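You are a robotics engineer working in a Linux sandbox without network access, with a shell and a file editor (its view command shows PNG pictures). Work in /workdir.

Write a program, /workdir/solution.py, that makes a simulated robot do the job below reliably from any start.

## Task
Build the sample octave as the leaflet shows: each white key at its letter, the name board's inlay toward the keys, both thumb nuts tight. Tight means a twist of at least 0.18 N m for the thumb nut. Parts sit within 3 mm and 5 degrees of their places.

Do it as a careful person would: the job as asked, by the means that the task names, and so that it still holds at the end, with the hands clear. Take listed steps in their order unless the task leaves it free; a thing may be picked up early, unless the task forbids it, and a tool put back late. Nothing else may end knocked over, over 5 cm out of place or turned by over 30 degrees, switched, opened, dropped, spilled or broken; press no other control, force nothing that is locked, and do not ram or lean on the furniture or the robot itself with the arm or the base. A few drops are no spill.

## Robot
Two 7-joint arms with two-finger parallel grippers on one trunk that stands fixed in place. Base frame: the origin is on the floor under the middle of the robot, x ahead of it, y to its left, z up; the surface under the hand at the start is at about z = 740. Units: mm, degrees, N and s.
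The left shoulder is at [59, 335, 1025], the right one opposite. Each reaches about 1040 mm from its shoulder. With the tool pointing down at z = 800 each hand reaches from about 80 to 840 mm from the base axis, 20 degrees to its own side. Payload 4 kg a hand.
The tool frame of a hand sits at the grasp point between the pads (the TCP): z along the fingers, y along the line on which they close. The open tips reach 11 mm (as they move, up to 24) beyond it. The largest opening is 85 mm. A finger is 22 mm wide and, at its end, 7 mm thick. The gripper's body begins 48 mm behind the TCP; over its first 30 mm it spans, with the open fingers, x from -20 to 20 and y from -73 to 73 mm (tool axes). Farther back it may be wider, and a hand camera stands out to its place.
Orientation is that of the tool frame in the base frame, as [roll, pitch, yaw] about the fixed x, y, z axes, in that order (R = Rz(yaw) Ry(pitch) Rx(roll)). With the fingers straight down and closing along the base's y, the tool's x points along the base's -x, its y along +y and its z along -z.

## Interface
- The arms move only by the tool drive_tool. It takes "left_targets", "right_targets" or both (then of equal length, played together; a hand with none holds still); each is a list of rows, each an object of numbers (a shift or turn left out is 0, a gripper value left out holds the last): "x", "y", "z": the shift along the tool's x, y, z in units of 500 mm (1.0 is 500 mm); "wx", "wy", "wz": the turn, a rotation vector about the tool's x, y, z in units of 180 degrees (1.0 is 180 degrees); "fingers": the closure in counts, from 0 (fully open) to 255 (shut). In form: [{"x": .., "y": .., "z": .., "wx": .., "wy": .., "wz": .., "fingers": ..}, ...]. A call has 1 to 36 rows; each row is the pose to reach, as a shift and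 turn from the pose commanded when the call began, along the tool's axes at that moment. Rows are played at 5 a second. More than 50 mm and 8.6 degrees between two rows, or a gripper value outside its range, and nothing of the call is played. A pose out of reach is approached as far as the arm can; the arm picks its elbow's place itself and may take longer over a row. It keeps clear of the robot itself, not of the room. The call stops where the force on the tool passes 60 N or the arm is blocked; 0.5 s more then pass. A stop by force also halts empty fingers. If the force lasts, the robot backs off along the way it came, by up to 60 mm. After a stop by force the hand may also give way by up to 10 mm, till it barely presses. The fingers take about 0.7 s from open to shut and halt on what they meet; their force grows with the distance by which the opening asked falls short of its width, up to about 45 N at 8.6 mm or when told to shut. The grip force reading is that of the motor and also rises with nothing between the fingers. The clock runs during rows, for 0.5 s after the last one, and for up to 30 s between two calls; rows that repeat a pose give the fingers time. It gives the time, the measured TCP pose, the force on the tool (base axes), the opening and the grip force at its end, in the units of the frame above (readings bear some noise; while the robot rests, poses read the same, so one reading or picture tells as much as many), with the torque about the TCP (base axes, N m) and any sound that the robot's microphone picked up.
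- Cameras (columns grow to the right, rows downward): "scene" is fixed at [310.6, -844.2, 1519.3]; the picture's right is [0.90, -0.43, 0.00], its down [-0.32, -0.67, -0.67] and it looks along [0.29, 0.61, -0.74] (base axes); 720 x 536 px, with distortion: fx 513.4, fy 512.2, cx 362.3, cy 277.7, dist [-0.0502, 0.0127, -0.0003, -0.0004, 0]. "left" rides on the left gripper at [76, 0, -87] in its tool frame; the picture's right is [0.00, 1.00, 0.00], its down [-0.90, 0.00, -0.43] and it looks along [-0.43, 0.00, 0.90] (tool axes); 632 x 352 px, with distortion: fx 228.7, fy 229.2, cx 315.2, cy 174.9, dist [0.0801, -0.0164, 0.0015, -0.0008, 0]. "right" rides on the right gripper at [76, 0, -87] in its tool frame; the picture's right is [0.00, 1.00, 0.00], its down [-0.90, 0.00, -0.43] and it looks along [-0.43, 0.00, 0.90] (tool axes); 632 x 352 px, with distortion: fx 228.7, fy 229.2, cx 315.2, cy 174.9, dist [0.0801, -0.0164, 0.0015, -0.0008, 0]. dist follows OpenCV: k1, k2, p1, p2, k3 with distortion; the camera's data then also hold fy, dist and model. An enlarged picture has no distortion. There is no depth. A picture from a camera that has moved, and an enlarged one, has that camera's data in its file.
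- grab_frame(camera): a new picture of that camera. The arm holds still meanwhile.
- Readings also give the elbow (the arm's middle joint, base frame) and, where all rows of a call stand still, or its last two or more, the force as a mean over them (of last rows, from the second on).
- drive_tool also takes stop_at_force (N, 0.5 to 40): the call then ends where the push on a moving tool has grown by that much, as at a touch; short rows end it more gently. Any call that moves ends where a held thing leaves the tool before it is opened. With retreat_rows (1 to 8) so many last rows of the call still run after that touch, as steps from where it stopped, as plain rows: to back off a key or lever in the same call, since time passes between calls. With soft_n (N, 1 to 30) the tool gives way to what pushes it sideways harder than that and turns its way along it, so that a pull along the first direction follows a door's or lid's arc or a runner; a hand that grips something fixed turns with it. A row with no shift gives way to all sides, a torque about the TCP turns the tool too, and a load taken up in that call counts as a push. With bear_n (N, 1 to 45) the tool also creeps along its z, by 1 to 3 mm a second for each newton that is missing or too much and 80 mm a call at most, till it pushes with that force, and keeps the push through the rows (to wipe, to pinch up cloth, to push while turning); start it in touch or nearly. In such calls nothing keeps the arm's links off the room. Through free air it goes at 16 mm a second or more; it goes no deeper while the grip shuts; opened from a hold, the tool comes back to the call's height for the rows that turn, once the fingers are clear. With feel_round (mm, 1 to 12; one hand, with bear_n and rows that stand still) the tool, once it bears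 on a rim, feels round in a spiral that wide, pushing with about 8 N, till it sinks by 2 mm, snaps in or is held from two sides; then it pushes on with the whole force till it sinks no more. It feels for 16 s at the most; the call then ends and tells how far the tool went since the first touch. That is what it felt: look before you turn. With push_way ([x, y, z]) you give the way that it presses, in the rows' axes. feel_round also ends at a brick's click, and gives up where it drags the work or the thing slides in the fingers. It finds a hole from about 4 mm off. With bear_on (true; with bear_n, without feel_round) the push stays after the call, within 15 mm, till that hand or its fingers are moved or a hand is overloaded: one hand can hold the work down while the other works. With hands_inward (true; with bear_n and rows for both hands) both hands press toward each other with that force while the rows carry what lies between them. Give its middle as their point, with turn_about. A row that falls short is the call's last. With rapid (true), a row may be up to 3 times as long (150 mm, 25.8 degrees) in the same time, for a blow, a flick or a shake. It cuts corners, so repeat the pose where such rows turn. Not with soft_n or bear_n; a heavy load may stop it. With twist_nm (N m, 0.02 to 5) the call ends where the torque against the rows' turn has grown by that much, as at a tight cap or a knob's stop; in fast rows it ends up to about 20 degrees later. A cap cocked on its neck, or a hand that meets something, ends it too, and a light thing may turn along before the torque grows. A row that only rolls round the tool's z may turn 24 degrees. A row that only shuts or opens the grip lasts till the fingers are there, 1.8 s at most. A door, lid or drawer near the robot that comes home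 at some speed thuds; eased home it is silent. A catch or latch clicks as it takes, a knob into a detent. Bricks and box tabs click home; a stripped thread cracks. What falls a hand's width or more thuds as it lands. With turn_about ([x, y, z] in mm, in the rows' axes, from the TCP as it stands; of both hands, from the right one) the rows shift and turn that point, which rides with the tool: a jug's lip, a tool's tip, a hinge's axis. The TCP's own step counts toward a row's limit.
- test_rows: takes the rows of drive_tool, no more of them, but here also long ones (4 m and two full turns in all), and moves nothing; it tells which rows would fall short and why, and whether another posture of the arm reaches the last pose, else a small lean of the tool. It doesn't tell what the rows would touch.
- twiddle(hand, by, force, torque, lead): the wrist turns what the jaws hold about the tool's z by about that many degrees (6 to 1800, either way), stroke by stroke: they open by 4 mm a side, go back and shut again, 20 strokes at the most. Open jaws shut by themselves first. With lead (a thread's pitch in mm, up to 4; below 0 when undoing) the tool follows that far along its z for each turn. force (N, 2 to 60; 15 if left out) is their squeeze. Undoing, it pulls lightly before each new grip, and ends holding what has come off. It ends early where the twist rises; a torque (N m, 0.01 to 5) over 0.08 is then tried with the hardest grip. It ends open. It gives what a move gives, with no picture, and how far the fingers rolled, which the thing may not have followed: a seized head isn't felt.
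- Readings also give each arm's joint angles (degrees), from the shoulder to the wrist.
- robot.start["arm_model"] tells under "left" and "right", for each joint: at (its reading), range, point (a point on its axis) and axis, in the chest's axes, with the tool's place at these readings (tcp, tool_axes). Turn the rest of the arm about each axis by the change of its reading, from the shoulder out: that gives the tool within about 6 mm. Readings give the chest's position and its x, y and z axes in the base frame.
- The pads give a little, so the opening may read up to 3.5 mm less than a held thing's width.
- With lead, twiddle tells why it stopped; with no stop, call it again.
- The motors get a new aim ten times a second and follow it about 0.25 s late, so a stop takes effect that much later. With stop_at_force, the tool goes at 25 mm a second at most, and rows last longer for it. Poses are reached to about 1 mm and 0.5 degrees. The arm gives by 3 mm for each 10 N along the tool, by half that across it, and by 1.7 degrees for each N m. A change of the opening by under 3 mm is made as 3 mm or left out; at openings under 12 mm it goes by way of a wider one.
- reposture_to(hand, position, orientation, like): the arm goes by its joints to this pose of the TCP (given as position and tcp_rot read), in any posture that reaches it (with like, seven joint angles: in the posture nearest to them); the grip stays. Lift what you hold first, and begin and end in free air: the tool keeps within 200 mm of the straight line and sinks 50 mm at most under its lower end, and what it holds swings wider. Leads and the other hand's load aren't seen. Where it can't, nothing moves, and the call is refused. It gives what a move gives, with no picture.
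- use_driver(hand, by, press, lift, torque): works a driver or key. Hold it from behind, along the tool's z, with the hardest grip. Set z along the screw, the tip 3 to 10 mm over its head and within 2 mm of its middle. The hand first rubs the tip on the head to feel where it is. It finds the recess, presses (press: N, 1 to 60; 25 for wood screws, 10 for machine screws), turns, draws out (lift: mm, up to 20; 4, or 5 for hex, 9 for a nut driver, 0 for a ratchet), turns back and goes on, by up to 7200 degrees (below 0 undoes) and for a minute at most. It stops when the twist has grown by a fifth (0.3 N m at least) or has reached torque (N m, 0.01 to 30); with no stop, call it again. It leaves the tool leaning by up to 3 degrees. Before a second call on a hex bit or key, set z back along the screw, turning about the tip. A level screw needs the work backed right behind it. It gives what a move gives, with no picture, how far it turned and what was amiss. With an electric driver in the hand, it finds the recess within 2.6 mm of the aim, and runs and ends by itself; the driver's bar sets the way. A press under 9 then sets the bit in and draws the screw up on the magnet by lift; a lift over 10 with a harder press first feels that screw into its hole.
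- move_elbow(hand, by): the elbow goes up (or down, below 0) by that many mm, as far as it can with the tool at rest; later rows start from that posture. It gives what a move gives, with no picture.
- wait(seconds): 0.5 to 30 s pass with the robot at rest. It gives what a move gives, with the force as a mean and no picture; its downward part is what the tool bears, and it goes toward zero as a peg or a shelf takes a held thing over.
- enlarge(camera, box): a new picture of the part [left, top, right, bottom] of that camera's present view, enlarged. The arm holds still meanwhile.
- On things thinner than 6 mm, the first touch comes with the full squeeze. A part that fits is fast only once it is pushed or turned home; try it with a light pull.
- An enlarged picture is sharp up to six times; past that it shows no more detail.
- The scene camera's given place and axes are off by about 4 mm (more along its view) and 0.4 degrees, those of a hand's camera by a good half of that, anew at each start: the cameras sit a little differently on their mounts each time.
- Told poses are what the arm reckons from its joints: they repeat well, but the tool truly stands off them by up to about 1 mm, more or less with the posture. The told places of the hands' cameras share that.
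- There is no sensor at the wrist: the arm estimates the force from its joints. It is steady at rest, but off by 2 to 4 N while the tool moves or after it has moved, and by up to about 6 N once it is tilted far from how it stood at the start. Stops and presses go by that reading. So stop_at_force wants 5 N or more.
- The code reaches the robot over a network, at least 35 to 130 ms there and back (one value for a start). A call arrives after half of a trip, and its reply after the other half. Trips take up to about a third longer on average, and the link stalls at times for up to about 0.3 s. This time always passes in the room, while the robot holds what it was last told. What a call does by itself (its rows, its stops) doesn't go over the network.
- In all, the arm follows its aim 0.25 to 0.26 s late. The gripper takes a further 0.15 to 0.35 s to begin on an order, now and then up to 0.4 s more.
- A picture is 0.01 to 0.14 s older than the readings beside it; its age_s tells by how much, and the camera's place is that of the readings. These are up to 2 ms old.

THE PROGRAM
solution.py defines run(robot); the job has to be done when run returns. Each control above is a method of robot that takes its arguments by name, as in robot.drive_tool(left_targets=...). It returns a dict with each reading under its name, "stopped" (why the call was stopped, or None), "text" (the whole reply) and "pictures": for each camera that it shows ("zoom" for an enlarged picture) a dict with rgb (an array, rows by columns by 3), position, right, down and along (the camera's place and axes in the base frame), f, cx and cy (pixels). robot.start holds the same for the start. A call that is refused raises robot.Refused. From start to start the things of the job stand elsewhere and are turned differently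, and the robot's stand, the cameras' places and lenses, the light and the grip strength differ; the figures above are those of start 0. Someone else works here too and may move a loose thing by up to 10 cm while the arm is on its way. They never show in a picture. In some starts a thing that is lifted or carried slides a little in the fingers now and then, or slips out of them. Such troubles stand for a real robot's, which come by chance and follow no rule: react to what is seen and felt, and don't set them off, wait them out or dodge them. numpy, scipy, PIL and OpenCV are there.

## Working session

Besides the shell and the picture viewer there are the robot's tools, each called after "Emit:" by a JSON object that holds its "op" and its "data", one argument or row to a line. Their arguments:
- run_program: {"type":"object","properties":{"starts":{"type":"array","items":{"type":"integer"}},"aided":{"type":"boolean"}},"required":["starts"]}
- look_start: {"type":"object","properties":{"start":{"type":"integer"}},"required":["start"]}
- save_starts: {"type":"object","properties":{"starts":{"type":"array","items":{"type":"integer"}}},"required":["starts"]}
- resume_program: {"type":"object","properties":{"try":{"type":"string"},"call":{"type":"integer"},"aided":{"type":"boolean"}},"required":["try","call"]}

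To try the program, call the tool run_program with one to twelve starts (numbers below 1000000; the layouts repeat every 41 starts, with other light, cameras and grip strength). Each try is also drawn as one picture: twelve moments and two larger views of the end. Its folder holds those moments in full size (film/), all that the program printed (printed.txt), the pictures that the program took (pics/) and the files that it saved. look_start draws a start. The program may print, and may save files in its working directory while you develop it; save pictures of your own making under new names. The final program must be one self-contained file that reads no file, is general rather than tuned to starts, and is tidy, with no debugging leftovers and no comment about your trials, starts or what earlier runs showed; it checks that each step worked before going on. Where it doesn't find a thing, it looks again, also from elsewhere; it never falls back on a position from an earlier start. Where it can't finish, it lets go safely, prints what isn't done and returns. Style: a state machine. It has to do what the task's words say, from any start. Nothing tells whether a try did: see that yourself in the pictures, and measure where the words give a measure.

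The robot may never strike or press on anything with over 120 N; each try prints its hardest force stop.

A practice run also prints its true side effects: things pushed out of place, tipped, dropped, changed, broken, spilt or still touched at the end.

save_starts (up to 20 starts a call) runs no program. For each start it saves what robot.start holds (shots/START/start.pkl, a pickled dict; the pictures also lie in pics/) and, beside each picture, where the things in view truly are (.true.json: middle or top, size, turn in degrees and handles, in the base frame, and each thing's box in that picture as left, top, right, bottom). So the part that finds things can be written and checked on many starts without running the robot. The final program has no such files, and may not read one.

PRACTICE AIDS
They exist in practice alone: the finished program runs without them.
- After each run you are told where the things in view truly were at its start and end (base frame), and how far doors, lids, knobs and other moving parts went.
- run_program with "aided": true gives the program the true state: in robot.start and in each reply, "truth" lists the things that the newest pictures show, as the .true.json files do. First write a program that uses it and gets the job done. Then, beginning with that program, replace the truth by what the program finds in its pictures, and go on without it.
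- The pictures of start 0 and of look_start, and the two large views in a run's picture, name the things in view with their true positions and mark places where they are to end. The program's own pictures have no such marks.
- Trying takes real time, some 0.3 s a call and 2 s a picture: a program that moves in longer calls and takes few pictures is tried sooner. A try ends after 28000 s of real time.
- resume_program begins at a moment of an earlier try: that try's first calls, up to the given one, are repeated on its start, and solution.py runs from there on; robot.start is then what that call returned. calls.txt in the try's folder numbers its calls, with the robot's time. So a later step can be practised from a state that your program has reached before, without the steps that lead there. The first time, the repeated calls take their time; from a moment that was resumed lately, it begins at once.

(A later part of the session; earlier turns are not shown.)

```bash
cd /workdir; cat dev/zdev.py dev/ed.py dev/fall.py dev/kit.py; cat dev/mock.py; cat dev/reg.py dev/brief.sh dev/topple.py
```

```text
# ---- development hooks
import pickle as _pk, time as _tm
np.set_printoptions(precision=2,suppress=True,linewidth=170)
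_LOG=open('log.txt','w'); _J=[None]; _N=[0]; _CALLS=[0]
_print=print
def log(*a): _print(*a,file=_LOG,flush=True)
def _x(T): return np.r_[T[:3,3],turn_of(T)]
_call=Arms.call
def _call2(self,control,**kw):
    before={h:self.tool(h) for h in HANDS}
    r=_call(self,control,**kw); _CALLS[0]+=1
    for h in HANDS:
        if h+'_targets' in kw:
            w=kw[h+'_targets'][-1]; T=before[h]@pose([500*w.get(k,0) for k in 'xyz'],[180*w.get(k,0) for k in('wx','wy','wz')])
            e=(self.tool(h)-T)[:3,3]; a=turn_of(inverse(T)@self.tool(h))
            if not r.get('stopped') and (np.linalg.norm(e)>3 or np.linalg.norm(a)>1.2): log('   off',_CALLS[0],h,len(kw[h+'_targets']),e,a,'F',r[h+'_ft_force'],'J',r[h+'_joint angles'] if np.linalg.norm(e)>3 else '')
    if 'held thing' in (r.get('stopped') or ''): t=_J[0].transfer; log('   SLIP',t.part.name,'at',(self.tool(t.grip.hand)-t.part.pose@t.grip.tool)[:3,3])
    if control!='enlarge' and (r.get('stopped') or control=='twiddle' or 'sound' in r['text'].lower()):
        log('   call',_CALLS[0],control,' / '.join(l[:330 if control=='twiddle' else 90] for l in r['text'].split('\n') if any(k in l.lower() for k in('sound','rolled','strokes','stopped'))))
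    return r
Arms.call=_call2
_look=Arms.look
def _look2(self,hand,window=WHOLE_VIEW):
    v=_look(self,hand,window); _N[0]+=1; v.name=f'v{_N[0]:03d}'
    p={k:x for k,x in self.reading['pictures']['zoom'].items() if k!='rgb'}
    cv2.imwrite(v.name+'.png',self.reading['pictures']['zoom']['rgb'][:,:,::-1])
    j=_J[0]; b=j.bench
    _pk.dump(dict(pic=p,hand=hand,tool=self.tool(hand),opening=self.opening(hand),mount=v.camera.mount,gain=v.camera.gain,state=_dump(j)),open(v.name+'.pkl','wb'))
    return v
Arms.look=_look2
def _dump(j):
    b=j.bench; t=j.transfer
    return dict(frame=b.frame.pose,loose={p.name:p.pose for p in b.to_do},turns={p.name:p.turn for p in b.to_do},built=[(p.name,s) for p,s in b.built],stand=None if b.stand is None else b.stand.pose,
      leaflets=[(l.shape.high[0],l.pose) for l in b.leaflets],hold=j.hold,likeness=None if j.likeness is None else j.likeness.__dict__,target=j.target,
      transfer=None if t is None else (t.part.name,tuple(t.grip),*t[2:]),cams={h:(c.mount,c.gain) for h,c in j.arms.cameras.items()})
_fit=fit
def fit(bodies,views,scene,slack,*a,**k):
    p=bodies[0].pose; q=_fit(bodies,views,scene,slack,*a,**k)
    if len(views)==1: log('   fit',views[0].name,len(bodies[0].shape.solids),'q %.2f'%q,_x(inverse(p)@bodies[0].pose))
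    return q
_find=Likeness.find
def _find2(self,view):
    h,q=_find(self,view); D=inverse(pose(self.pinch))@self.hold@inverse(h)@pose(self.pinch)
    log('   like',view.name,len(self.points),'q %.2f'%q,'slid',_x(D)[[0,2,4]]); return h,q
Likeness.find=_find2
_feel=Arms.feel
def _feel2(self,hand,target,force):
    a=self.tool(hand); r=_feel(self,hand,target,force)
    log('   feel from',(a-target)[:3,3],turn_of(inverse(target)@a),'to',(self.tool(hand)-target)[:3,3],turn_of(inverse(target)@self.tool(hand)),'F',np.array(self.reading[hand+'_ft_force']),'w',self.opening(hand))
    return r
Arms.feel=_feel2
def _wrap(name):
    f=getattr(Job,name)
    def g(self):
        _J[0]=self; t0=_tm.process_time()
        log(f"{name} call {_CALLS[0]} t={self.arms.reading['clock']:.0f} pic {_N[0]}")
        if name in('choose','aim','approach','carry','lift','recover','check','screw','lower','thread'): _pk.dump(_dump(self),open(f'st{_CALLS[0]:04d}_{name}.pkl','wb'))
        try: r=f(self)
        except Trouble as e: log('  TROUBLE',e); raise
        t=self.transfer
        if name=='choose' and r is State.APPROACH:
            log('==',t.part.name,t.grip.hand,'at',_x(t.part.pose)[[0,1,5]],'grip',t.grip.tool[:3,3],'z',t.grip.tool[:3,2],'flip',t.grip.tool[0,0]<0,'cost %.1f'%t.grip.cost,'to',_x(t.target)[[0,1,5]],'seat' if t.seat is not None else 'table',t.release,'cpu %.1f'%(_tm.process_time()-t0))
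        if name=='survey':
            log('  mounts',[_x(c.mount) for c in self.arms.cameras.values()],'rss',__import__('resource').getrusage(0).ru_maxrss//1000,'cpu %.1f'%(_tm.process_time()-t0))
            log('  '+' '.join(f"{p.name}:{'-' if p.pose is None else _x(p.pose)[[0,1,5]].round().astype(int)}{'/%d'%p.turn if p.turn else ''}" for p in [self.bench.frame]+self.bench.to_do))
            if self.bench.room is not None: cv2.imwrite('room.png',self.bench.room*255)
        if name=='check': log('   shown',t.part.name,_x(inverse(self.bench.frame.pose@t.seat)@t.part.pose))
        if name in('grip',): log('   hold',None if self.hold is None else _x(t.grip.tool@inverse(self.hold)),'w',self.arms.opening(t.grip.hand),'J',self.arms.reading[t.grip.hand+'_joint angles'])
        return r
    setattr(Job,name,g)
for _s in State:
    if _s is not State.DONE: _wrap(_s.name.lower())
def print(*a,**k):
    if 'file' not in k: _print(*a,file=_LOG,flush=True)
    if str(a[0]).startswith(('Not done','The octave')): _print(str(a)[:60])
def _restore(j,d,room):
    b=j.bench; b.frame.pose=d['frame']; parts={p.name:p for p in b.to_do}
    for n,T in d['loose'].items(): parts[n].pose=T
    for n,t in d.get('turns',{}).items(): parts[n].lay(t)
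    for n,s in d['built']: parts[n].pose=d['frame']@s; b.build_on(parts[n],s)
    b.stand=None if d['stand'] is None else Body(stand_shape(),d['stand'])
    b.leaflets=[Body(Shape([box(-h[0],h[0],-h[1],h[1],0,h[2],'unknown')]),T) for h,T in d['leaflets']]
    b.room=room
    j.hold,j.target=d['hold'],d['target']; j.surveys=1
    if d.get('likeness'): j.likeness=Likeness.__new__(Likeness); j.likeness.__dict__.update(d['likeness'])
    if d['transfer']:
        n,g,*r=d['transfer']; j.transfer=Transfer(parts.get(n,b.frame),Grip(*g),*r)
    for h,(m,g) in d['cams'].items(): j.arms.cameras[h].mount,j.arms.cameras[h].gain=m,g
if 'RESUME' in globals():
    def run(robot):
        import os
        j=Job(robot); path=RESUME; d=_pk.load(open(path,'rb'))
        _restore(j,d,cv2.imread(os.path.dirname(path)+'/room.png',0)//255); cv2.imwrite('room.png',j.bench.room*255)
        _CALLS[0]=int(os.path.basename(path)[2:6]); _N[0]=500
        j.arms.call('wait',seconds=0.5)
        j.run(State[os.path.basename(path)[7:-4].upper()])
def sub(p,old,new):
    s=open(p).read(); assert s.count(old)==1,(p,old,s.count(old)); open(p,'w').write(s.replace(old,new))
def between(p,a,b,new):
    s=open(p).read(); i=s.index(a); j=s.index(b,i) if b else len(s); open(p,'w').write(s[:i]+new+s[j:])
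G,P,V,C,B,A,L,J=('/workdir/src/'+n+'.py' for n in('b_geometry','c_parts','d_vision','e_chart','f_bench','g_arms','h_plan','i_job')); Z='/workdir/dev/zdev.py'
exec(open('/workdir/dev/kit.py').read())
def views_of(run,n0):
    vs=[load(run,n) for n in range(n0+1,n0+33)]; cams={}
    for v in vs: v.camera=cams.setdefault(v.d['hand'],v.camera)
    for c in cams.values(): c.gain=colour_gain([v for v in vs if v.camera is c])
    return vs
_rate=Chart.rate
def rate(self,shape,*a):
    t=time.process_time(); out=list(_rate(self,shape,*a))
    print('   ',shape.size.round().astype(int),'%.0fs'%(time.process_time()-t),' '.join('%.2f@%d,%d,%d'%(r,*xyyaw(b.pose)[[0,1,3]]) for r,b in sorted(out,key=lambda o:-o[0])[:a[0]*(2 if len(a[2]) else 1)+2] if r>.12))
    return out
if __name__=='__main__':
  if os.environ.get('V'): Chart.rate=rate
  for a in sys.argv[1:]:
    run,n0=a.split(':'); vs=views_of(run,int(n0)); b=bench_of(vs[0].d['state']); b.room=1; t=time.process_time()
    b.find_frame(vs); b.find_parts()
    print(a,'%.0fs'%(time.process_time()-t),' '.join(f"{p.name}:{'-' if p.pose is None else xyyaw(p.pose)[[0,1,3]].round().astype(int)}{'/%d'%p.turn if p.turn else ''}" for p in b.to_do if p.pose is None or p.turn or p.kind not in(NATURAL,SHARP)),'stand',None if b.stand is None else xyyaw(b.stand.pose).round(),flush=True)
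    pickle.dump(dict(loose={p.name:p.pose for p in b.to_do},turns={p.name:p.turn for p in b.to_do},stand=None if b.stand is None else b.stand.pose,room=b.room),open(f'/tmp/fall_{run}.pkl','wb'))
"""offline helpers: loads the sources into this namespace"""
import sys,glob,pickle,json,time,os
for _f in sorted(glob.glob('/workdir/src/[a-z]_*.py')): exec(compile(open(_f).read(),_f,'exec'))
np.set_printoptions(precision=2,suppress=True,linewidth=170)
CAM_T=np.eye(4); CAM_T[:3,:3]=Rotation.from_matrix(np.array([[0,1,0],[-.902,0,-.431],[-.431,0,.902]]).T).as_matrix(); CAM_T[:3,3]=(76,0,-87)
def oldview(path,cams,opening=85):
    p=pickle.load(open(path,'rb'))
    if 'dist' in p:
        K=np.array([[p['f'],0,p['cx']],[0,p['fy'],p['cy']],[0,0,1]]); K2=K.copy(); K2[1,1]=p['f']
        p['rgb']=cv2.undistort(p['rgb'],K,np.array(p['dist']),None,K2)
    v=View(p,cams[p['hand']],None); v.hand=Body(hand_shape(opening),v.told@inverse(CAM_T)); v.name=os.path.basename(path)[:-4]; v.rgb=p['rgb']
    return v
def draw(v,bodies,scene,sc=2,radius=2):
    im=cv2.resize(v.rgb[:,:,::-1],None,fx=sc,fy=sc,interpolation=cv2.INTER_CUBIC)
    for o in outlines(bodies,[v],scene):
        off,sure=o.match(radius)
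        for u,a,s in zip(o.locate()[1],off,sure):
            c=(255,0,255) if s>.5 and abs(a)<1.3 else (255,255,0)
            cv2.circle(im,tuple(np.round(((u+.5)*sc-.5)*16).astype(int)),18,c,-1,cv2.LINE_AA,4)
    cv2.putText(im,v.name,(4,16),0,.6,(0,255,255),1)
    return im
def sheet(ims,cols,out='/tmp/m.png'):
    h=max(i.shape[0] for i in ims); w=max(i.shape[1] for i in ims); rows=-(-len(ims)//cols)
    M=np.zeros((rows*h,cols*w,3),np.uint8)
    for k,i in enumerate(ims): M[k//cols*h:k//cols*h+i.shape[0],k%cols*w:k%cols*w+i.shape[1]]=i
    cv2.imwrite(out,M)
def truth(s):
    out={}
    for f in glob.glob(f'/workdir/shots/{s}/pics/*.true.json'):
        d=json.load(open(f)); d=d if isinstance(d,list) else d.get('things',d)
        for t in d: out[json.dumps({k:v for k,v in t.items() if 'box' not in k})]=t
    return list(out.values())
def xyyaw(T): return np.array([*T[:3,3],yaw_of(T)])
import inspect
def defaults(fn):
    d={k:p.default for k,p in inspect.signature(fn).parameters.items() if p.default is not inspect._empty}
    if fn.__name__ in('natural_shape','sharp_shape'):
        d={**{k:p.default for k,p in inspect.signature(key_stick).parameters.items() if p.default is not inspect._empty},**d}
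    return d
def dimfit(items,views,scene,free,par,radii=(3,2,2,1.5),cams=(),jit=(.5,.5,.5,.05,.05,.05),slack=(3,3,.01,.001,.001,1),prior=2.):
    """items: (body, builder(par)->Shape); free: names in par. every view gets its own small pose error"""
    par=dict(par); x0=np.array([par[k] for k in free],float); nb,nv,nf=len(items),len(views),len(free)
    sig=np.concatenate([getattr(b,'slack',slack) for b,_ in items]+[jit]*nv+[(3,3,3,.3,.3,.3)]*len(cams)+[[prior]*nf]); st=1/sig**2; ch=np.zeros(len(st))
    for radius in radii:
        rows,offs,tr=[],[],[]
        for i,(b,mk) in enumerate(items):
            b.shape=mk(par); D=[]
            for k in free:
                for e in(1e-3,-1e-3):
                    s=mk({**par,k:par[k]+e}).stations
                    if s.shape==b.shape.stations.shape: break
                D.append((s[:,0]-b.shape.stations[:,0])/e)
            for j,v in enumerate(views):
                o=Outline(b,v,scene)
                if len(o.index)<4: continue
                J=np.zeros((len(o.index),len(st))); S=o.slopes(b.pose); J[:,6*i:6*i+6]=S
                C=-o.slopes(v.pose); J[:,6*(nb+j):6*(nb+j)+6]=C
                if v.camera in cams: q=6*(nb+nv+cams.index(v.camera)); J[:,q:q+6]=C
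                for q,d in enumerate(D): J[:,len(st)-nf+q]=(S[:,:3]*d[o.index]).sum(1)
                a,s=o.match(radius); rows.append(J);offs.append(a);tr.append(s)
        rows,offs,tr=np.vstack(rows),np.concatenate(offs),np.concatenate(tr); step=0*ch
        for sc in(radius,radius/2,radius/3,radius/3):
            w=tr/(1+((offs-rows@step)/sc)**2); H=rows.T@(w[:,None]*rows)+np.diag(st)
            step=np.linalg.solve(H,rows.T@(w*offs)-st*ch)
        ch+=step; m=step[:len(st)-nf].reshape(-1,2,3)
        for i,(b,_) in enumerate(items): b.pose=b.pose@pose(*m[i])
        for j,v in enumerate(views): v.told=v.told@pose(*m[nb+j])
        for j,c in enumerate(cams): c.mount=c.mount@pose(*m[nb+nv+j])
        for q,k in enumerate(free): par[k]+=step[len(st)-nf+q]
    for b,mk in items: b.shape=mk(par)
    sd=np.sqrt(np.diag(np.linalg.inv(H)))[len(st)-nf:]*.5
    print('n',len(offs),'good',np.mean(tr*(abs(offs-rows@step)<1.3)).round(2),'med',np.median(abs(offs-rows@step)[tr>.5]).round(2))
    print('  '.join(f'{k}={par[k]:.2f}({s:.2f})' for k,s in zip(free,sd)))
    return par
def load(run,n):
    """a view of a dev run with the bench as it was known then"""
    run=glob.glob(f'/workdir/runs/{run}*')[0] if not run.startswith('/') else run
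    d=pickle.load(open(f'{run}/v{n:03d}.pkl','rb')); p=d['pic']; p['rgb']=cv2.imread(f'{run}/v{n:03d}.png')[:,:,::-1].copy()
    c=Camera(); c.mount,c.gain=d['mount'],d['gain']
    if np.linalg.norm(c.mount[:3,3])<30: c.mount=inverse(d['tool'])@pose(p['position'],Rotation.from_matrix(np.transpose([p['right'],p['down'],p['along']])).as_rotvec(degrees=True))@c.mount
    v=View(p,c,Body(hand_shape(round(d['opening'])),d['tool'])); v.rgb=p['rgb']; v.name=f'{os.path.basename(run)}/{n}'; v.d=d
    return v
def bench_of(d):
    b=Bench(); b.frame.pose=d['frame']; b.parts=parts={p.name:p for p in b.to_do}
    for n,T in d['loose'].items(): parts[n].pose=T
    for n,t in d.get('turns',{}).items(): parts[n].lay(t)
    for n,s in d['built']: parts[n].pose=d['frame']@s; b.build_on(parts[n],s)
    b.stand=None if d['stand'] is None else Body(stand_shape(),d['stand'])
    b.leaflets=[Body(Shape([box(-h[0],h[0],-h[1],h[1],0,h[2],'unknown')]),T) for h,T in d['leaflets']]
    return b
def show(run,n,sc=1.5):
    v=load(run,n); st=v.d['state']; b=bench_of(st)
    if st['hold'] is not None: b.parts[st['transfer'][0]].pose=v.tool@inverse(st['hold'])
    return draw(v,b.bodies(),b.bodies(),sc)
"""offline stand-in for the robot: python3 dev/mock.py state.pkl [event ...]; runs /workdir/solution.py in /tmp/mock
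events: drop:N[:roll[:dx:dy]] (N-th lift loses the part), move:N:dx:dy (N-th descent), slide:N:dx:pitch, skip:K (first K parts are built), stop:K"""
import sys,os,shutil,pickle
state=pickle.load(open(sys.argv[1],'rb')); EV=[a.split(':') for a in sys.argv[2:]]
D=os.environ.get('D','/tmp/mock'); shutil.rmtree(D,ignore_errors=True); os.makedirs(D); os.chdir(D)
exec(compile(open('/workdir/solution.py').read(),'solution.py','exec'))
CAM_T=np.eye(4); CAM_T[:3,:3]=Rotation.from_matrix(np.array([[0,1,0],[-.902,0,-.431],[-.431,0,.902]]).T).as_matrix(); CAM_T[:3,3]=(76,0,-87)
def ev(kind,n): return next(([float(x) for x in e[2:]] for e in EV if e[0]==kind and int(e[1])==n),None)
def lowest(b): return min(moved(b.pose,np.vstack([s.lower,s.upper]))[:,2].min() for s in b.shape.solids)
class Mock:
    class Refused(Exception): pass
    def __init__(s):
        s.frame=Part('frame',FRAME,frame_shape(),[]); s.frame.pose=state['frame']; s.parts=kit(); s.on={}
        for p in s.parts: p.pose=state['loose'].get(p.name)
        for n,T in state['built']: s.on[next(p for p in s.parts if p.name==n)]=T
        s.other=[Body(stand_shape(),state['stand'])]; s.T={h:rest_pose(h) for h in HANDS}; s.w={h:85. for h in HANDS}; s.held={}; s.t=0; s.lifts=0; s.desc=0; s.age=0
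        s.start=s.read()
    def sync(s):
        for h,(p,H) in s.held.items(): p.pose=s.T[h]@H
        for p,T in s.on.items(): p.pose=s.frame.pose@T
    def read(s,stopped=None,text=''):
        s.sync(); r=dict(stopped=stopped,text=text or stopped or '',clock=s.t,pictures={})
        for h in HANDS: r.update({h+'_position':s.T[h][:3,3].copy(),h+'_tcp_rot':Rotation.from_matrix(s.T[h][:3,:3]).as_euler('xyz',degrees=True),h+'_width':s.w[h],h+'_ft_force':[0,0,0],h+'_ft_torque':[0,0,0],h+'_joint angles':[0]*7})
        return r
    def reposture_to(s,hand,position,orientation,like=None):
        s.T[hand]=pose(position,Rotation.from_euler('xyz',orientation,degrees=True).as_rotvec(degrees=True)); return s.read()
    def wait(s,seconds): return s.read()
    def fall(s,p):
        for T in [T for q in s.parts if q.kind is p.kind for T in q.seats]:
            d=inverse(s.frame.pose@T)@p.pose
            if np.linalg.norm(d[:2,3])<3.5 and abs(d[2,3])<25 and (p.kind is NUT or np.linalg.norm(turn_of(d))<4): s.on[p]=T; return
        a=p.pose[:3,:3]; k=abs(a[2]).argmax(); up=a[:,k]*np.sign(a[2,k]); ax=np.cross(up,(0,0,1))
        p.pose=pose(p.pose[:3,3])@pose(turn=unit(ax)*np.degrees(np.arcsin(np.linalg.norm(ax))))@pose(-p.pose[:3,3])@p.pose
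        others=np.vstack([b.boxes() for b in [s.frame,*s.parts] if b is not p])
        while lowest(p)>TABLE+.25 and clearance(p.boxes(),others)>.3: p.pose=raised(p.pose,-.25)
        if lowest(p)<TABLE: p.pose=raised(p.pose,TABLE-lowest(p))
    def fingers(s,h,c):
        w=float(np.interp(c,(0,60,120,160,190,220,255),(85,65.2,45.2,31.5,21.2,11.2,0)))
        if h in s.held:
            if w>s.w[h]:
                p=s.held.pop(h)[0]
                if p is not s.frame and not any(q is p for q,_ in s.held.values()): s.fall(p)
                s.w[h]=w
            return
        if w<s.w[h]:
            for p in [*s.parts,s.frame]:
                spans=[]
                for x in(-7,0,7):
                  for back in (2,6):
                    o=[moved(inverse(p.pose)@s.T[h],(x,k*s.w[h]/2,fingertip(s.w[h])-back)) for k in(1,-1)]
                    spans.append([p.shape.cast(a,unit(b-a)[None])[0][0] for a,b in(o,o[::-1])])
                a,b=np.min(spans,0)
                if a+b<s.w[h] and s.w[h]-a-b>w:
                    p.pose=pose(s.T[h][:3,1]*(a-b)/2)@p.pose; s.on.pop(p,None)
                    s.held[h]=(p,inverse(s.T[h])@p.pose); s.w[h]=s.w[h]-a-b; s.lifts+=p is not s.frame; s.age=0; return
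        s.w[h]=w
    def drive_tool(s,left_targets=None,right_targets=None,**kw):
        for h,rows in(('left',left_targets),('right',right_targets)):
            if not rows: continue
            assert len(rows)<=36; T0=s.T[h]; last=np.eye(4)
            if 'stop_at_force' in kw and h not in s.held:
                s.desc+=1; e=ev('move',s.desc)
                if e:
                    p=min(s.parts,key=lambda p:clearance(p.boxes(),hand_boxes(raised(T0,-60),1),200)); p.pose=pose((*e,0))@p.pose
            for k,r in enumerate(rows):
                M=pose([500*r.get(a,0) for a in 'xyz'],[180*r.get(a,0) for a in('wx','wy','wz')]); d=inverse(last)@M; last=M
                if np.linalg.norm(d[:3,3])>50 or np.linalg.norm(turn_of(d))>8.6: raise Exception('row too long')
                s.T[h]=T0@M; s.t+=.2; s.sync()
                if 'fingers' in r: s.fingers(h,r['fingers'])
                if not reaches(h,s.T[h]) and k==len(rows)-1: log('   MOCK out of reach',h,s.T[h][:3,3])
                mine=[p for p,_ in s.held.values()]
                for b in [s.frame,*s.parts,*s.other]:
                    if b not in mine and not (b in s.on and b.kind is NATURAL and any(p.kind is SLIP for p in mine)) and clearance(hand_boxes(s.T[h],s.w[h]),b.boxes())<-2:
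                        if 'stop_at_force' in kw: return s.read('the force on the tool changed by as much as was asked')
                        log('   MOCK hand hits',getattr(b,'name','stand'),h,k)
                if h in s.held and s.held[h][0] is not s.frame:
                    s.age+=1; p,H=s.held[h]; e=ev('drop',s.lifts)
                    if e is not None and s.age==12:
                        e+=[0,0,0]; del s.held[h]; s.w[h]=0; p.pose=pose((e[1],e[2],0))@p.pose@pose(turn=(e[0],0,0)); s.fall(p); return s.read('the held thing left the tool')
                    e=ev('slide',s.lifts)
                    if e and s.age==12: s.held[h]=(p,pose((e[0],0,15),(0,e[1],0))@pose((0,0,-15))@H)
        return s.read()
    def twiddle(s,hand,by,**kw):
        p=s.held.pop(hand)[0]; s.fall(p); s.w[hand]+=8
        return {**s.read(text='stopped: the twist at the wrist rose to the torque asked for'),'fingers rolled':1970.}
    def enlarge(s,camera,box):
        s.sync(); k=632/(box[2]-box[0]); C=s.T[camera]@CAM_T@pose((1,-1,2),(.1,.1,0)); told=s.T[camera]@CAM_T; H=int((box[3]-box[1])*k)
        pic=dict(rgb=np.zeros((H,632,3),np.uint8),position=C[:3,3],right=C[:3,0],down=C[:3,1],along=C[:3,2],f=228.7*k,cx=(315.2-box[0])*k,cy=(174.9-box[1])*k)
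        v=View(pic,Camera(),Body(hand_shape(round(s.w[camera])),s.T[camera]))
        px=np.stack(np.meshgrid(np.arange(632.),np.arange(float(H))),-1).reshape(-1,2); rays=v.rays(px); bodies=[s.frame,*s.parts,*s.other]
        dist=(TABLE-C[2,3])/np.minimum(rays[:,2],-1e-6); col=np.tile(np.array(COLOURS['table'],float),(len(px),1)); hit=C[:3,3]+rays*dist[:,None]; col[(hit[:,0]<200)|(hit[:,0]>1000)]=(60,60,66)
        table=np.array([c if n!='unknown' else (50,50,45) for n,c in COLOURS.items()],float)
        for b in [*bodies,v.hand]:
            for sol in range(len(b.shape.solids)):
                P=moved(b.pose,np.vstack(b.shape.solids[sol][:2]))
                if (moved(inverse(C),P)[:,2]<5).all(): continue
                u=v.project(P); lo=np.maximum(u.min(0).astype(int)-1,0); hi=np.minimum(u.max(0).astype(int)+2,(632,H))
                if (hi<=lo).any(): continue
                idx=(np.arange(lo[1],hi[1])[:,None]*632+np.arange(lo[0],hi[0])).ravel(); N=b.shape.normals[sol]; n=int((abs(N).sum(1)>0).sum()); N=N[:n]
                sl=rays[idx]@(b.pose[:3,:3]@N.T)+1e-12; cr=(b.shape.offsets[sol][:n]-N@moved(inverse(b.pose),C[:3,3]))/sl; en=np.where(sl<0,cr,-np.inf); f=en.argmax(1); e=en.max(1)
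                ok=(e>0)&(e<np.where(sl>0,cr,np.inf).min(1))&(e<dist[idx]); dist[idx[ok]]=e[ok]
                col[idx[ok]]=table[b.shape.paints[sol]]*(.4+.6*np.clip(N[f[ok]]@b.pose[2,:3],0,1))[:,None]
        pic.update(rgb=np.uint8(cv2.GaussianBlur(col.reshape(H,632,3),(0,0),.7)),position=told[:3,3],right=told[:3,0],down=told[:3,1],along=told[:3,2])
        if any(e[0]=='stop' and len(s.on)>=int(e[1]) for e in EV): _print('stopped with',[p.name for p in s.on]); os._exit(0)
        return dict(stopped=None,text='',pictures={'zoom':pic})
m=Mock()
if state['built']:
    _init=Bench.__init__
    def _i(b):
        _init(b)
        for n,T in state['built']: b.build_on(next(p for p in b.to_do if p.name==n),T)
    Bench.__init__=_i
run(m); _print('on frame:',len(m.on),[p.name for p,T in m.on.items() if not any(T is t for t in p.seats)])
"""regression of the survey on recorded runs: reg.py run[:k] ... (k-th survey); prints what differs from the run's own result"""
exec(open('/workdir/dev/sv.py').read().split("if __name__")[0])
import re
for a in sys.argv[1:]:
    run,*k=a.split(':'); run=glob.glob(f'/workdir/runs/{run}*')[0]
    ns=[int(m) for m in re.findall(r'^survey call \d+ t=\d+ pic (\d+)',open(run+'/log.txt').read(),re.M)]
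    for n in [ns[int(i)] for i in (k[0].split(',') if k else [0])]:
        t0=time.process_time(); vs,b=survey_views(run,n,32); ok=b.find_frame(vs); b.find_parts(); d=load(run,n+33).d['state']['loose']; out=[]
        for p in b.to_do:
            same=[T for q in b.to_do if q.shape is p.shape for T in [d.get(q.name)] if T is not None]
            if p.pose is None: out.append(p.name+' MISSING'+(' (was too)' if d.get(p.name) is None else ''))
            elif not any(np.linalg.norm((T-p.pose)[:3,3])<3 and (p.kind in(NUT,RAIL,SLIP) or abs(wrapped(yaw_of(T)-yaw_of(p.pose)))<2) for T in same): out.append(f"{p.name} {xyyaw(p.pose).round()} was {None if d.get(p.name) is None else xyyaw(d[p.name]).round()}")
        print(os.path.basename(run),n,ok,'leaflets',[l.pose[:2,3].round().tolist() for l in b.leaflets],out,'cpu %.0f'%(time.process_time()-t0),flush=True)
#!/bin/sh
awk '/^==/{printf "%s\n", substr($0,1,220)} /TROUBLE/{print "   " prev; print} /shown/{print} {prev=$0}' $1/log.txt | sed 's/  */ /g; s/\[ /[/g; s/ \]/]/g; s/\([0-9][0-9]\)\.[0-9]*/\1/g; s/\(\.[0-9]\)[0-9]/\1/g; s/ z \[0. 0. -1.\]//; s/ cpu.*//; s/ flip False//' | cut -c1-${2:-130}
def run(robot):
    import os
    S=int(abs(sum(robot.start['left_position']))*10)%1000
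    if 'start' in os.getcwd(): S=int(''.join(c for c in os.getcwd().split('start')[-1] if c.isdigit()) or S)
    j=Job(robot); _J[0]=j; A=j.arms; b=j.bench; pl=j.planner
    j.unfold(); j.calibrate(); j.survey()
    log('cwd',os.getcwd()); rng=np.random.default_rng(S)
    forced=S%2==1
    by={p.name:p for p in b.to_do}
    names=['name board','key slip','stop rail','bass key block','left thumb nut','right thumb nut','key '+'CDEFGAB'[S%7],'sharp 1']+([] if forced else ['treble key block','key '+'CDEFGAB'[(S+3)%7],'sharp 2'])
    def lowest(T,op):
        r=hand_boxes(T,op); return (r[:,0,2]-(r[:,1]*abs(r[:,2:,2])).sum(1)).min()
    for n in names:
        part=by[n]
        if part.pose is None: continue
        choice=pl.picks(part)
        if not choice: log('RES no pick',n); continue
        plan=None
        if forced:
            ob=b.boxes(part); sgn=rng.choice([-1,1])
            for place in pl.free_places(part,(yaw_of(part.pose),yaw_of(part.pose)+60)):
                if clearance(Body(part.shape,place).boxes(),ob,100)<75: continue
                for g in choice[:40]:
                    if abs(g.tool[2,2])<.95: continue
                    R=pose(turn=(sgn*(62 if part.kind in(RAIL,NUT) else 50),0,0))
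                    T=place@R@g.tool; T=raised(T,TABLE+6-min(lowest(T,part.kind.width+26),T[2,3]-(place@g.tool)[2,3]+TABLE-part.kind.width/2))
                    out=T@pose((0,0,-70))
                    if all(reaches(g.hand,x) for x in (T,out,raised(T,90))) and all(clearance(hand_boxes(x,part.kind.width+26),ob)>8 for x in (T,out)): plan=(g,place,T,out); break
                if plan: break
            if not plan: log('RES no plan',n); continue
        grip=plan[0] if plan else choice[0]; h=grip.hand
        j.transfer=Transfer(part,grip,part.pose); part.tries=1
        try:
            j.rest('left' if h=='right' else 'right')
            j.go(h,raised(part.pose@grip.tool,HOVER),grip.opening)
            j.confirm(A.look(h),10)
            A.feel(h,part.pose@grip.tool,8); A.set_fingers(h,0)
            T=A.tool(h); A.move(h,raised(T,20),pace=.25); A.move(h,lifted(h,T,150 if forced else 108),pace=.7)
            if forced:
                g,place,T,out=plan
                A.move(h,lifted(h,T,150),raised(T,30),pace=.7); A.move(h,T,pace=.3)
                A.set_fingers(h,part.kind.width+26); A.move(h,out,pace=.3); A.move(h,raised(out,80)); part.pose=place
                log('RES toppled',n,_x(place)[[0,1,5]],'sgn',sgn)
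            else:
                A.set_fingers(h,part.kind.width+16); log('RES dropped',n,_x(part.pose)[[0,1,5]])
        except Trouble as e:
            log('RES',n,'trouble',e)
            try: A.set_fingers(h,85); A.move(h,lifted(h,A.tool(h),120))
            except Trouble: pass
    for h in HANDS: j.rest(h)
    j.transfer=None; j.hold=None
    log('RES survey at call',_CALLS[0],'pic',_N[0]); _pk.dump(_dump(j),open(f'st{_CALLS[0]:04d}_survey.pkl','wb')); cv2.imwrite('room0.png',b.room*255)
    j.survey()
    log('RES end call',_CALLS[0])
    for box_ in ((180,60,720,400),):
        cv2.imwrite('scene.png',A.call('enlarge',camera='scene',box=list(box_))['pictures']['zoom']['rgb'][:,:,::-1])
```

```bash
cd /workdir; (V=1 python3 dev/fall.py 030_start83:38 030_start84:44 030_start85:39 > /tmp/fa.txt 2>&1 &) ; (V=1 python3 dev/fall.py 030_start86:45 030_start88:44 > /tmp/fb.txt 2>&1 &); grep -n "^survey" runs/026_start59/log.txt; tail -20 runs/026_start59/log.txt | cut -c1-250
```

```text
5:survey call 6 t=17 pic 2
217:survey call 223 t=391 pic 86
526:survey call 517 t=1228 pic 192
529:survey call 565 t=1263 pic 224
532:survey call 613 t=1327 pic 256
   fit v192 2 q 0.69 [-0.27  0.09  0.   -0.    0.   -0.61]
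   hold [ 0.65 -0.01 -0.08 -0.09 -0.2   0.18] w 8.0 J [-3.7, 65.4, 15.8, 48.4, -31.0, 47.2, 36.5]
lift call 512 t=1217 pic 192
   SLIP name board at [  0.58   0.13 115.93]
   call 514 drive_tool stopped in row 5 (left hand): the held thing left the tool; the commanded pose is now the 
  TROUBLE stopped in row 5 (left hand): the held thing left the tool; the commanded pose is now the measured one
lift: stopped in row 5 (left hand): the held thing left the tool; the commanded pose is now the measured one
recover call 514 t=1220 pic 192
survey call 517 t=1228 pic 192
  mounts [array([ 76.5 ,  -0.9 , -85.57, -19.91, -19.94,  88.54]), array([ 77.53,   0.88, -88.26, -20.16, -20.17,  88.36])] rss 494 cpu 40.0
  frame:[344 -70   3] name board:-
survey call 565 t=1263 pic 224
  mounts [array([ 76.5 ,  -0.9 , -85.57, -19.91, -19.94,  88.54]), array([ 77.53,   0.88, -88.26, -20.16, -20.17,  88.36])] rss 510 cpu 36.2
  frame:[345 -70   3] name board:-
survey call 613 t=1327 pic 256
  mounts [array([ 76.5 ,  -0.9 , -85.57, -19.91, -19.94,  88.54]), array([ 77.53,   0.88, -88.26, -20.16, -20.17,  88.36])] rss 510 cpu 40.5
  frame:[345 -69   3] name board:-
choose call 661 t=1392 pic 288
finish call 661 t=1392 pic 288
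Not done: name board
```

```bash
cd /workdir; for s in 52 53 54 55 56 57 58 59 50 51; do d=runs/026_start$s; [ -d $d ] && { echo "== $s"; grep -E "TROUBLE|SLIP|Not done|octave" $d/log.txt | cut -c1-150; }; done; ls runs | tail -40
```

```text
== 53
  TROUBLE the fingers did not close on the left thumb nut
The octave is built.
== 55
The octave is built.
== 56
  TROUBLE the fingers did not close on the key B
  TROUBLE the right thumb nut doesn't get tight
  TROUBLE the right thumb nut is not where it was
Not done: right thumb nut, bass key block, treble key block, key slip, name board
== 58
   SLIP key D at [-0.68  0.58 21.29]
  TROUBLE stopped in row 4 (right hand): the held thing left the tool; the commanded pose is now the measured one
   SLIP sharp 2 at [ -0.04   1.   104.54]
  TROUBLE stopped in row 5 (right hand): the held thing left the tool; the commanded pose is now the measured one
   SLIP left thumb nut at [-35.67 165.61 108.03]
  TROUBLE stopped in row 7 (right hand): the held thing left the tool; the commanded pose is now the measured one
   SLIP right thumb nut at [-2.87  0.93 19.93]
  TROUBLE stopped in row 4 (right hand): the held thing left the tool; the commanded pose is now the measured one
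  TROUBLE the right thumb nut doesn't get tight
Not done: right thumb nut, bass key block, treble key block, key slip, name board
== 59
   SLIP key B at [ -1.17  -0.72 104.39]
  TROUBLE stopped in row 5 (right hand): the held thing left the tool; the commanded pose is now the measured one
   SLIP name board at [  0.58   0.13 115.93]
  TROUBLE stopped in row 5 (left hand): the held thing left the tool; the commanded pose is now the measured one
Not done: name board
== 51
  TROUBLE the hand met something on its way to the key E
  TROUBLE the key slip doesn't go home
The octave is built.
018_start16
018_start3
018_start5
019_start41
019_start44
019_start46
019_start57
020_start46
020_start50
020_start52
020_start54
021_start45
021_start50
021_start54
022_start42
022_start43
022_start47
022_start48
023_start43
024_start43
025_start43
026_start49
026_start51
026_start53
026_start55
026_start56
026_start58
026_start59
026_start60
027_start56
028_start56
029_start56
030_start82
030_start83
030_start84
030_start85
030_start86
030_start87
030_start88
030_start89
```

```bash
sleep 200; cat /tmp/fa.txt /tmp/fb.txt | cut -c1-260
```

```text
    [376 249  85] 9s 0.50@482,-63,0 0.44@482,-63,0
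    [329  22  30] 15s 0.72@615,282,1 0.72@615,282,1 0.65@605,105,-3 0.65@605,105,-3 0.49@661,-246,0 0.48@661,-246,0 0.47@611,203,2 0.47@611,203,2 0.44@663,-330,0 0.44@663,-330,0 0.39@592,-459,-1 0.39@575,-365,1 0.39@575,-365,1 0.37@592,-459,-1 0.14@695,-412,-2
    [329  30  22] 8s 0.15@628,-573,-7
    [329  30  22] 6s 
    [278  12  37] 10s 0.72@712,344,0 0.70@656,238,0 0.69@712,344,0 0.69@656,238,0 0.68@694,-411,-3 0.67@694,-411,-3 0.66@683,154,-1 0.66@683,154,-1 0.56@669,-287,1 0.56@669,-287,1 0.18@629,-580,-3
    [278  37  12] 8s 0.13@694,-405,-3
    [278  37  12] 5s 0.13@655,232,0
    [235  18  16] 2s 0.87@603,-580,176 0.86@603,-580,176 0.23@593,634,179
    [235  16  18] 5s 0.55@603,-581,176 0.22@565,-578,176
    [235  18  16] 2s 
    [177  36  88] 13s 0.59@551,-518,-3 0.58@339,534,63 0.56@551,-518,-3 0.47@339,534,63
    [177  88  36] 6s 0.19@548,-504,4
    [177  88  36] 6s 0.23@549,-530,175 0.21@328,539,63
    [242  12  34] 5s 0.29@499,598,166 0.17@457,607,-13
    [242  34  12] 5s 0.18@498,601,-13
    [181  36  52] 2s 0.16@666,396,175
    [181   8  45] 1s 
    [181  45   8] 2s 
    [80 36 19] 2s 0.71@666,396,175 0.51@666,396,175
    [28 28 15] 3s 0.74@960,-440,-3 0.74@960,-440,-4 0.51@276,-363,0 0.19@666,547,-1 0.18@666,547,-1
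    [15 28 28] 3s 0.34@959,-438,66 0.31@958,-439,161
    [28 28 15] 2s 0.65@275,-364,2 0.55@962,-440,174
030_start83:38 127s stop rail:[ 604 -581  176] left thumb nut:[ 961 -441   -3] right thumb nut:[ 275 -365    2]/180 bass key block:[340 534  63] treble key block:[ 552 -518   -4] key slip:[499 598 167] name board:- stand [666. 397. 740. 176.]
    [376 249  85] 7s 0.63@467,-131,4 0.60@467,-131,4
    [329  22  30] 7s 0.75@643,-290,0 0.75@643,-290,0 0.74@637,68,1 0.74@637,68,1 0.71@691,234,-2 0.71@691,234,-2 0.60@674,-507,-1 0.60@674,-507,-1 0.54@631,-372,-2 0.53@558,150,0 0.51@631,-372,-2 0.50@558,150,0 0.49@628,-419,-1 0.47@628,-419,-1
    [329  30  22] 5s 0.12@576,-638,0
    [329  30  22] 4s 0.15@506,-638,-179
    [278  12  37] 5s 0.72@658,282,3 0.71@655,-328,0 0.71@658,282,3 0.69@655,-328,0 0.68@665,-466,0 0.67@696,182,0 0.67@696,182,0 0.67@695,107,0 0.66@665,-466,0 0.66@695,107,0 0.13@538,-631,179
    [278  37  12] 8s 0.13@695,113,0
    [278  37  12] 5s 0.13@669,-480,3
    [235  18  16] 3s 0.75@564,-635,-179 0.74@564,-635,-179 0.16@592,583,0
    [235  16  18] 5s 0.38@565,-633,-179 0.15@527,-634,0
    [235  18  16] 2s 
    [177  36  88] 11s 0.63@564,350,-3 0.62@544,-572,-8 0.62@564,350,-3 0.61@544,-572,-8 0.25@531,-570,-8 0.23@557,-574,-8
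    [177  88  36] 4s 0.28@563,337,-3 0.16@549,-592,-175
    [177  88  36] 5s 0.21@543,-581,174 0.18@563,337,176
    [242  12  34] 5s 0.79@817,395,-3 0.77@817,395,176 0.58@817,395,176
    [242  34  12] 7s 0.15@819,393,176 0.13@819,393,-3
    [181  36  52] 2s 0.48@763,340,-1 0.47@763,340,178
    [28 28 15] 3s 0.82@758,-550,-4 0.81@758,-550,0 0.63@694,-529,-2 0.55@758,-550,-1 0.17@665,496,-9 0.13@639,831,15
    [15 28 28] 3s 0.40@757,-549,178 0.40@758,-549,77
    [28 28 15] 2s 0.71@695,-529,-177 0.65@759,-550,176
030_start84:44 100s stop rail:[ 565 -635 -180] left thumb nut:[ 759 -550   -5] right thumb nut:[ 695 -529   -2] bass key block:[565 350  -4] treble key block:[ 545 -572   -8] key slip:[818 396  -3] name board:[763 341 179] stand [763. 341. 740.  -1.]
    [376 249  85] 10s 0.63@474,-154,0 0.62@474,-154,0
    [329  22  30] 12s 0.75@632,10,3 0.75@543,-327,4 0.75@543,-327,4 0.75@632,10,3 0.72@704,198,-4 0.70@704,198,-4 0.64@670,-464,-2 0.62@672,-565,0 0.62@670,-464,-2 0.62@672,-565,0 0.62@702,112,0 0.62@652,-426,0 0.60@702,112,0 0.58@652,-426,0
    [329  30  22] 7s 
    [329  30  22] 6s 0.13@671,-703,-172
    [278  12  37] 8s 0.75@629,-512,1 0.74@670,-381,0 0.74@670,-381,0 0.73@629,-512,1 0.73@673,62,-3 0.70@677,155,0 0.70@677,155,0 0.70@673,62,-3 0.67@663,251,0 0.67@663,251,0
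    [278  37  12] 7s 0.23@669,-708,9 0.13@628,-505,1
    [278  37  12] 6s 
    [235  18  16] 3s 0.83@683,-699,7 0.79@683,-699,7 0.19@590,534,0 0.14@564,534,-179
    [235  16  18] 5s 0.37@682,-696,-172
    [235  18  16] 2s 
    [177  36  88] 11s 0.67@545,-622,10 0.67@545,-622,10 0.63@555,303,4 0.52@555,303,4 0.24@560,-619,-169
    [177  88  36] 5s 0.16@547,321,21 0.14@535,338,-3
    [177  88  36] 6s 0.39@547,-635,-169 0.17@554,315,2
    [242  12  34] 3s 0.64@504,365,-3 0.64@504,365,176 0.14@564,-636,8
    [242  34  12] 4s 0.12@504,366,170
    [181  36  52] 3s 0.13@772,310,-169
    [181   8  45] 3s 0.13@767,370,-171
    [181  45   8] 4s 0.56@770,352,8
    [80 36 19] 2s 0.59@772,310,10
    [28 28 15] 3s 0.83@672,-626,-1 0.79@672,-626,-6 0.24@669,780,0 0.19@876,-519,9 0.16@664,446,-7 0.16@664,447,-9
    [15 28 28] 3s 0.36@671,-625,-134 0.35@673,-625,-5
    [28 28 15] 3s 0.61@673,-627,175 0.20@664,447,168
030_start86:45 122s stop rail:[ 683 -699    7] left thumb nut:[ 672 -626   -2] right thumb nut:[669 781   0] bass key block:[555 303   5] treble key block:[ 545 -623   10] key slip:[505 366  -4] name board:[ 770  352 -172]/90 stand [772. 310. 740.  10.]
    [376 249  85] 7s 0.60@475,-59,1 0.48@475,-59,1
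    [329  22  30] 7s 0.76@596,-222,0 0.75@596,-222,0 0.71@682,113,-1 0.70@682,113,-1 0.65@652,287,0 0.65@652,287,0 0.50@647,-455,-2 0.49@629,194,0 0.48@645,-378,1 0.48@629,194,0 0.47@638,-330,1 0.47@645,-378,1 0.46@647,-455,-2 0.43@638,-330,1 0.14@813,-282,178
    [329  30  22] 4s 0.13@557,-581,-179
    [329  30  22] 4s 0.14@582,-581,0
    [278  12  37] 5s 0.75@675,-276,-2 0.71@675,-276,-2 0.68@666,-415,0 0.67@666,-415,0 0.65@670,152,0 0.65@670,152,0 0.65@630,333,1 0.64@630,333,1 0.64@642,246,-1 0.64@642,246,-1 0.15@597,-582,0
    [278  37  12] 8s 0.13@665,-409,0
    [278  37  12] 7s 0.14@665,-418,1
    [235  18  16] 3s 0.84@570,-585,-179 0.84@570,-585,-179 0.21@591,632,-179
    [235  16  18] 4s 0.53@570,-585,-179 0.19@529,-585,-179
    [235  18  16] 3s 
    [177  36  88] 13s 0.66@535,398,-7 0.66@535,398,-7 0.61@582,-518,-10 0.54@582,-518,-10 0.15@547,396,172
    [177  88  36] 6s 0.20@584,-534,178 0.15@537,381,-177
    [177  88  36] 5s 0.19@582,-508,-8 0.16@535,407,-4
    [242  12  34] 4s 0.61@597,461,3 0.60@597,461,-176
    [242  34  12] 6s 0.17@872,-160,-90 0.15@597,463,3
    [181  36  52] 4s 0.16@869,368,-166
    [181   8  45] 3s 
    [181  45   8] 5s 0.54@892,424,20
    [80 36 19] 3s 0.59@869,368,-166
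    [28 28 15] 4s 0.82@761,-513,0 0.60@837,-517,-5 0.18@665,547,-10 0.18@665,547,-11
    [15 28 28] 4s 0.41@761,-512,18 0.38@761,-513,44
    [28 28 15] 2s 0.83@837,-517,179 0.56@762,-514,173
030_start88:44 117s stop rail:[ 570 -585 -180] left thumb nut:[ 762 -514    1] right thumb nut:[ 838 -518  180]/180 bass key block:[536 399  -8] treble key block:[ 583 -519  -10] key slip:[597 462   3] name board:[ 892  425 -159]/90 stand [ 869.  369.  740. -1
```

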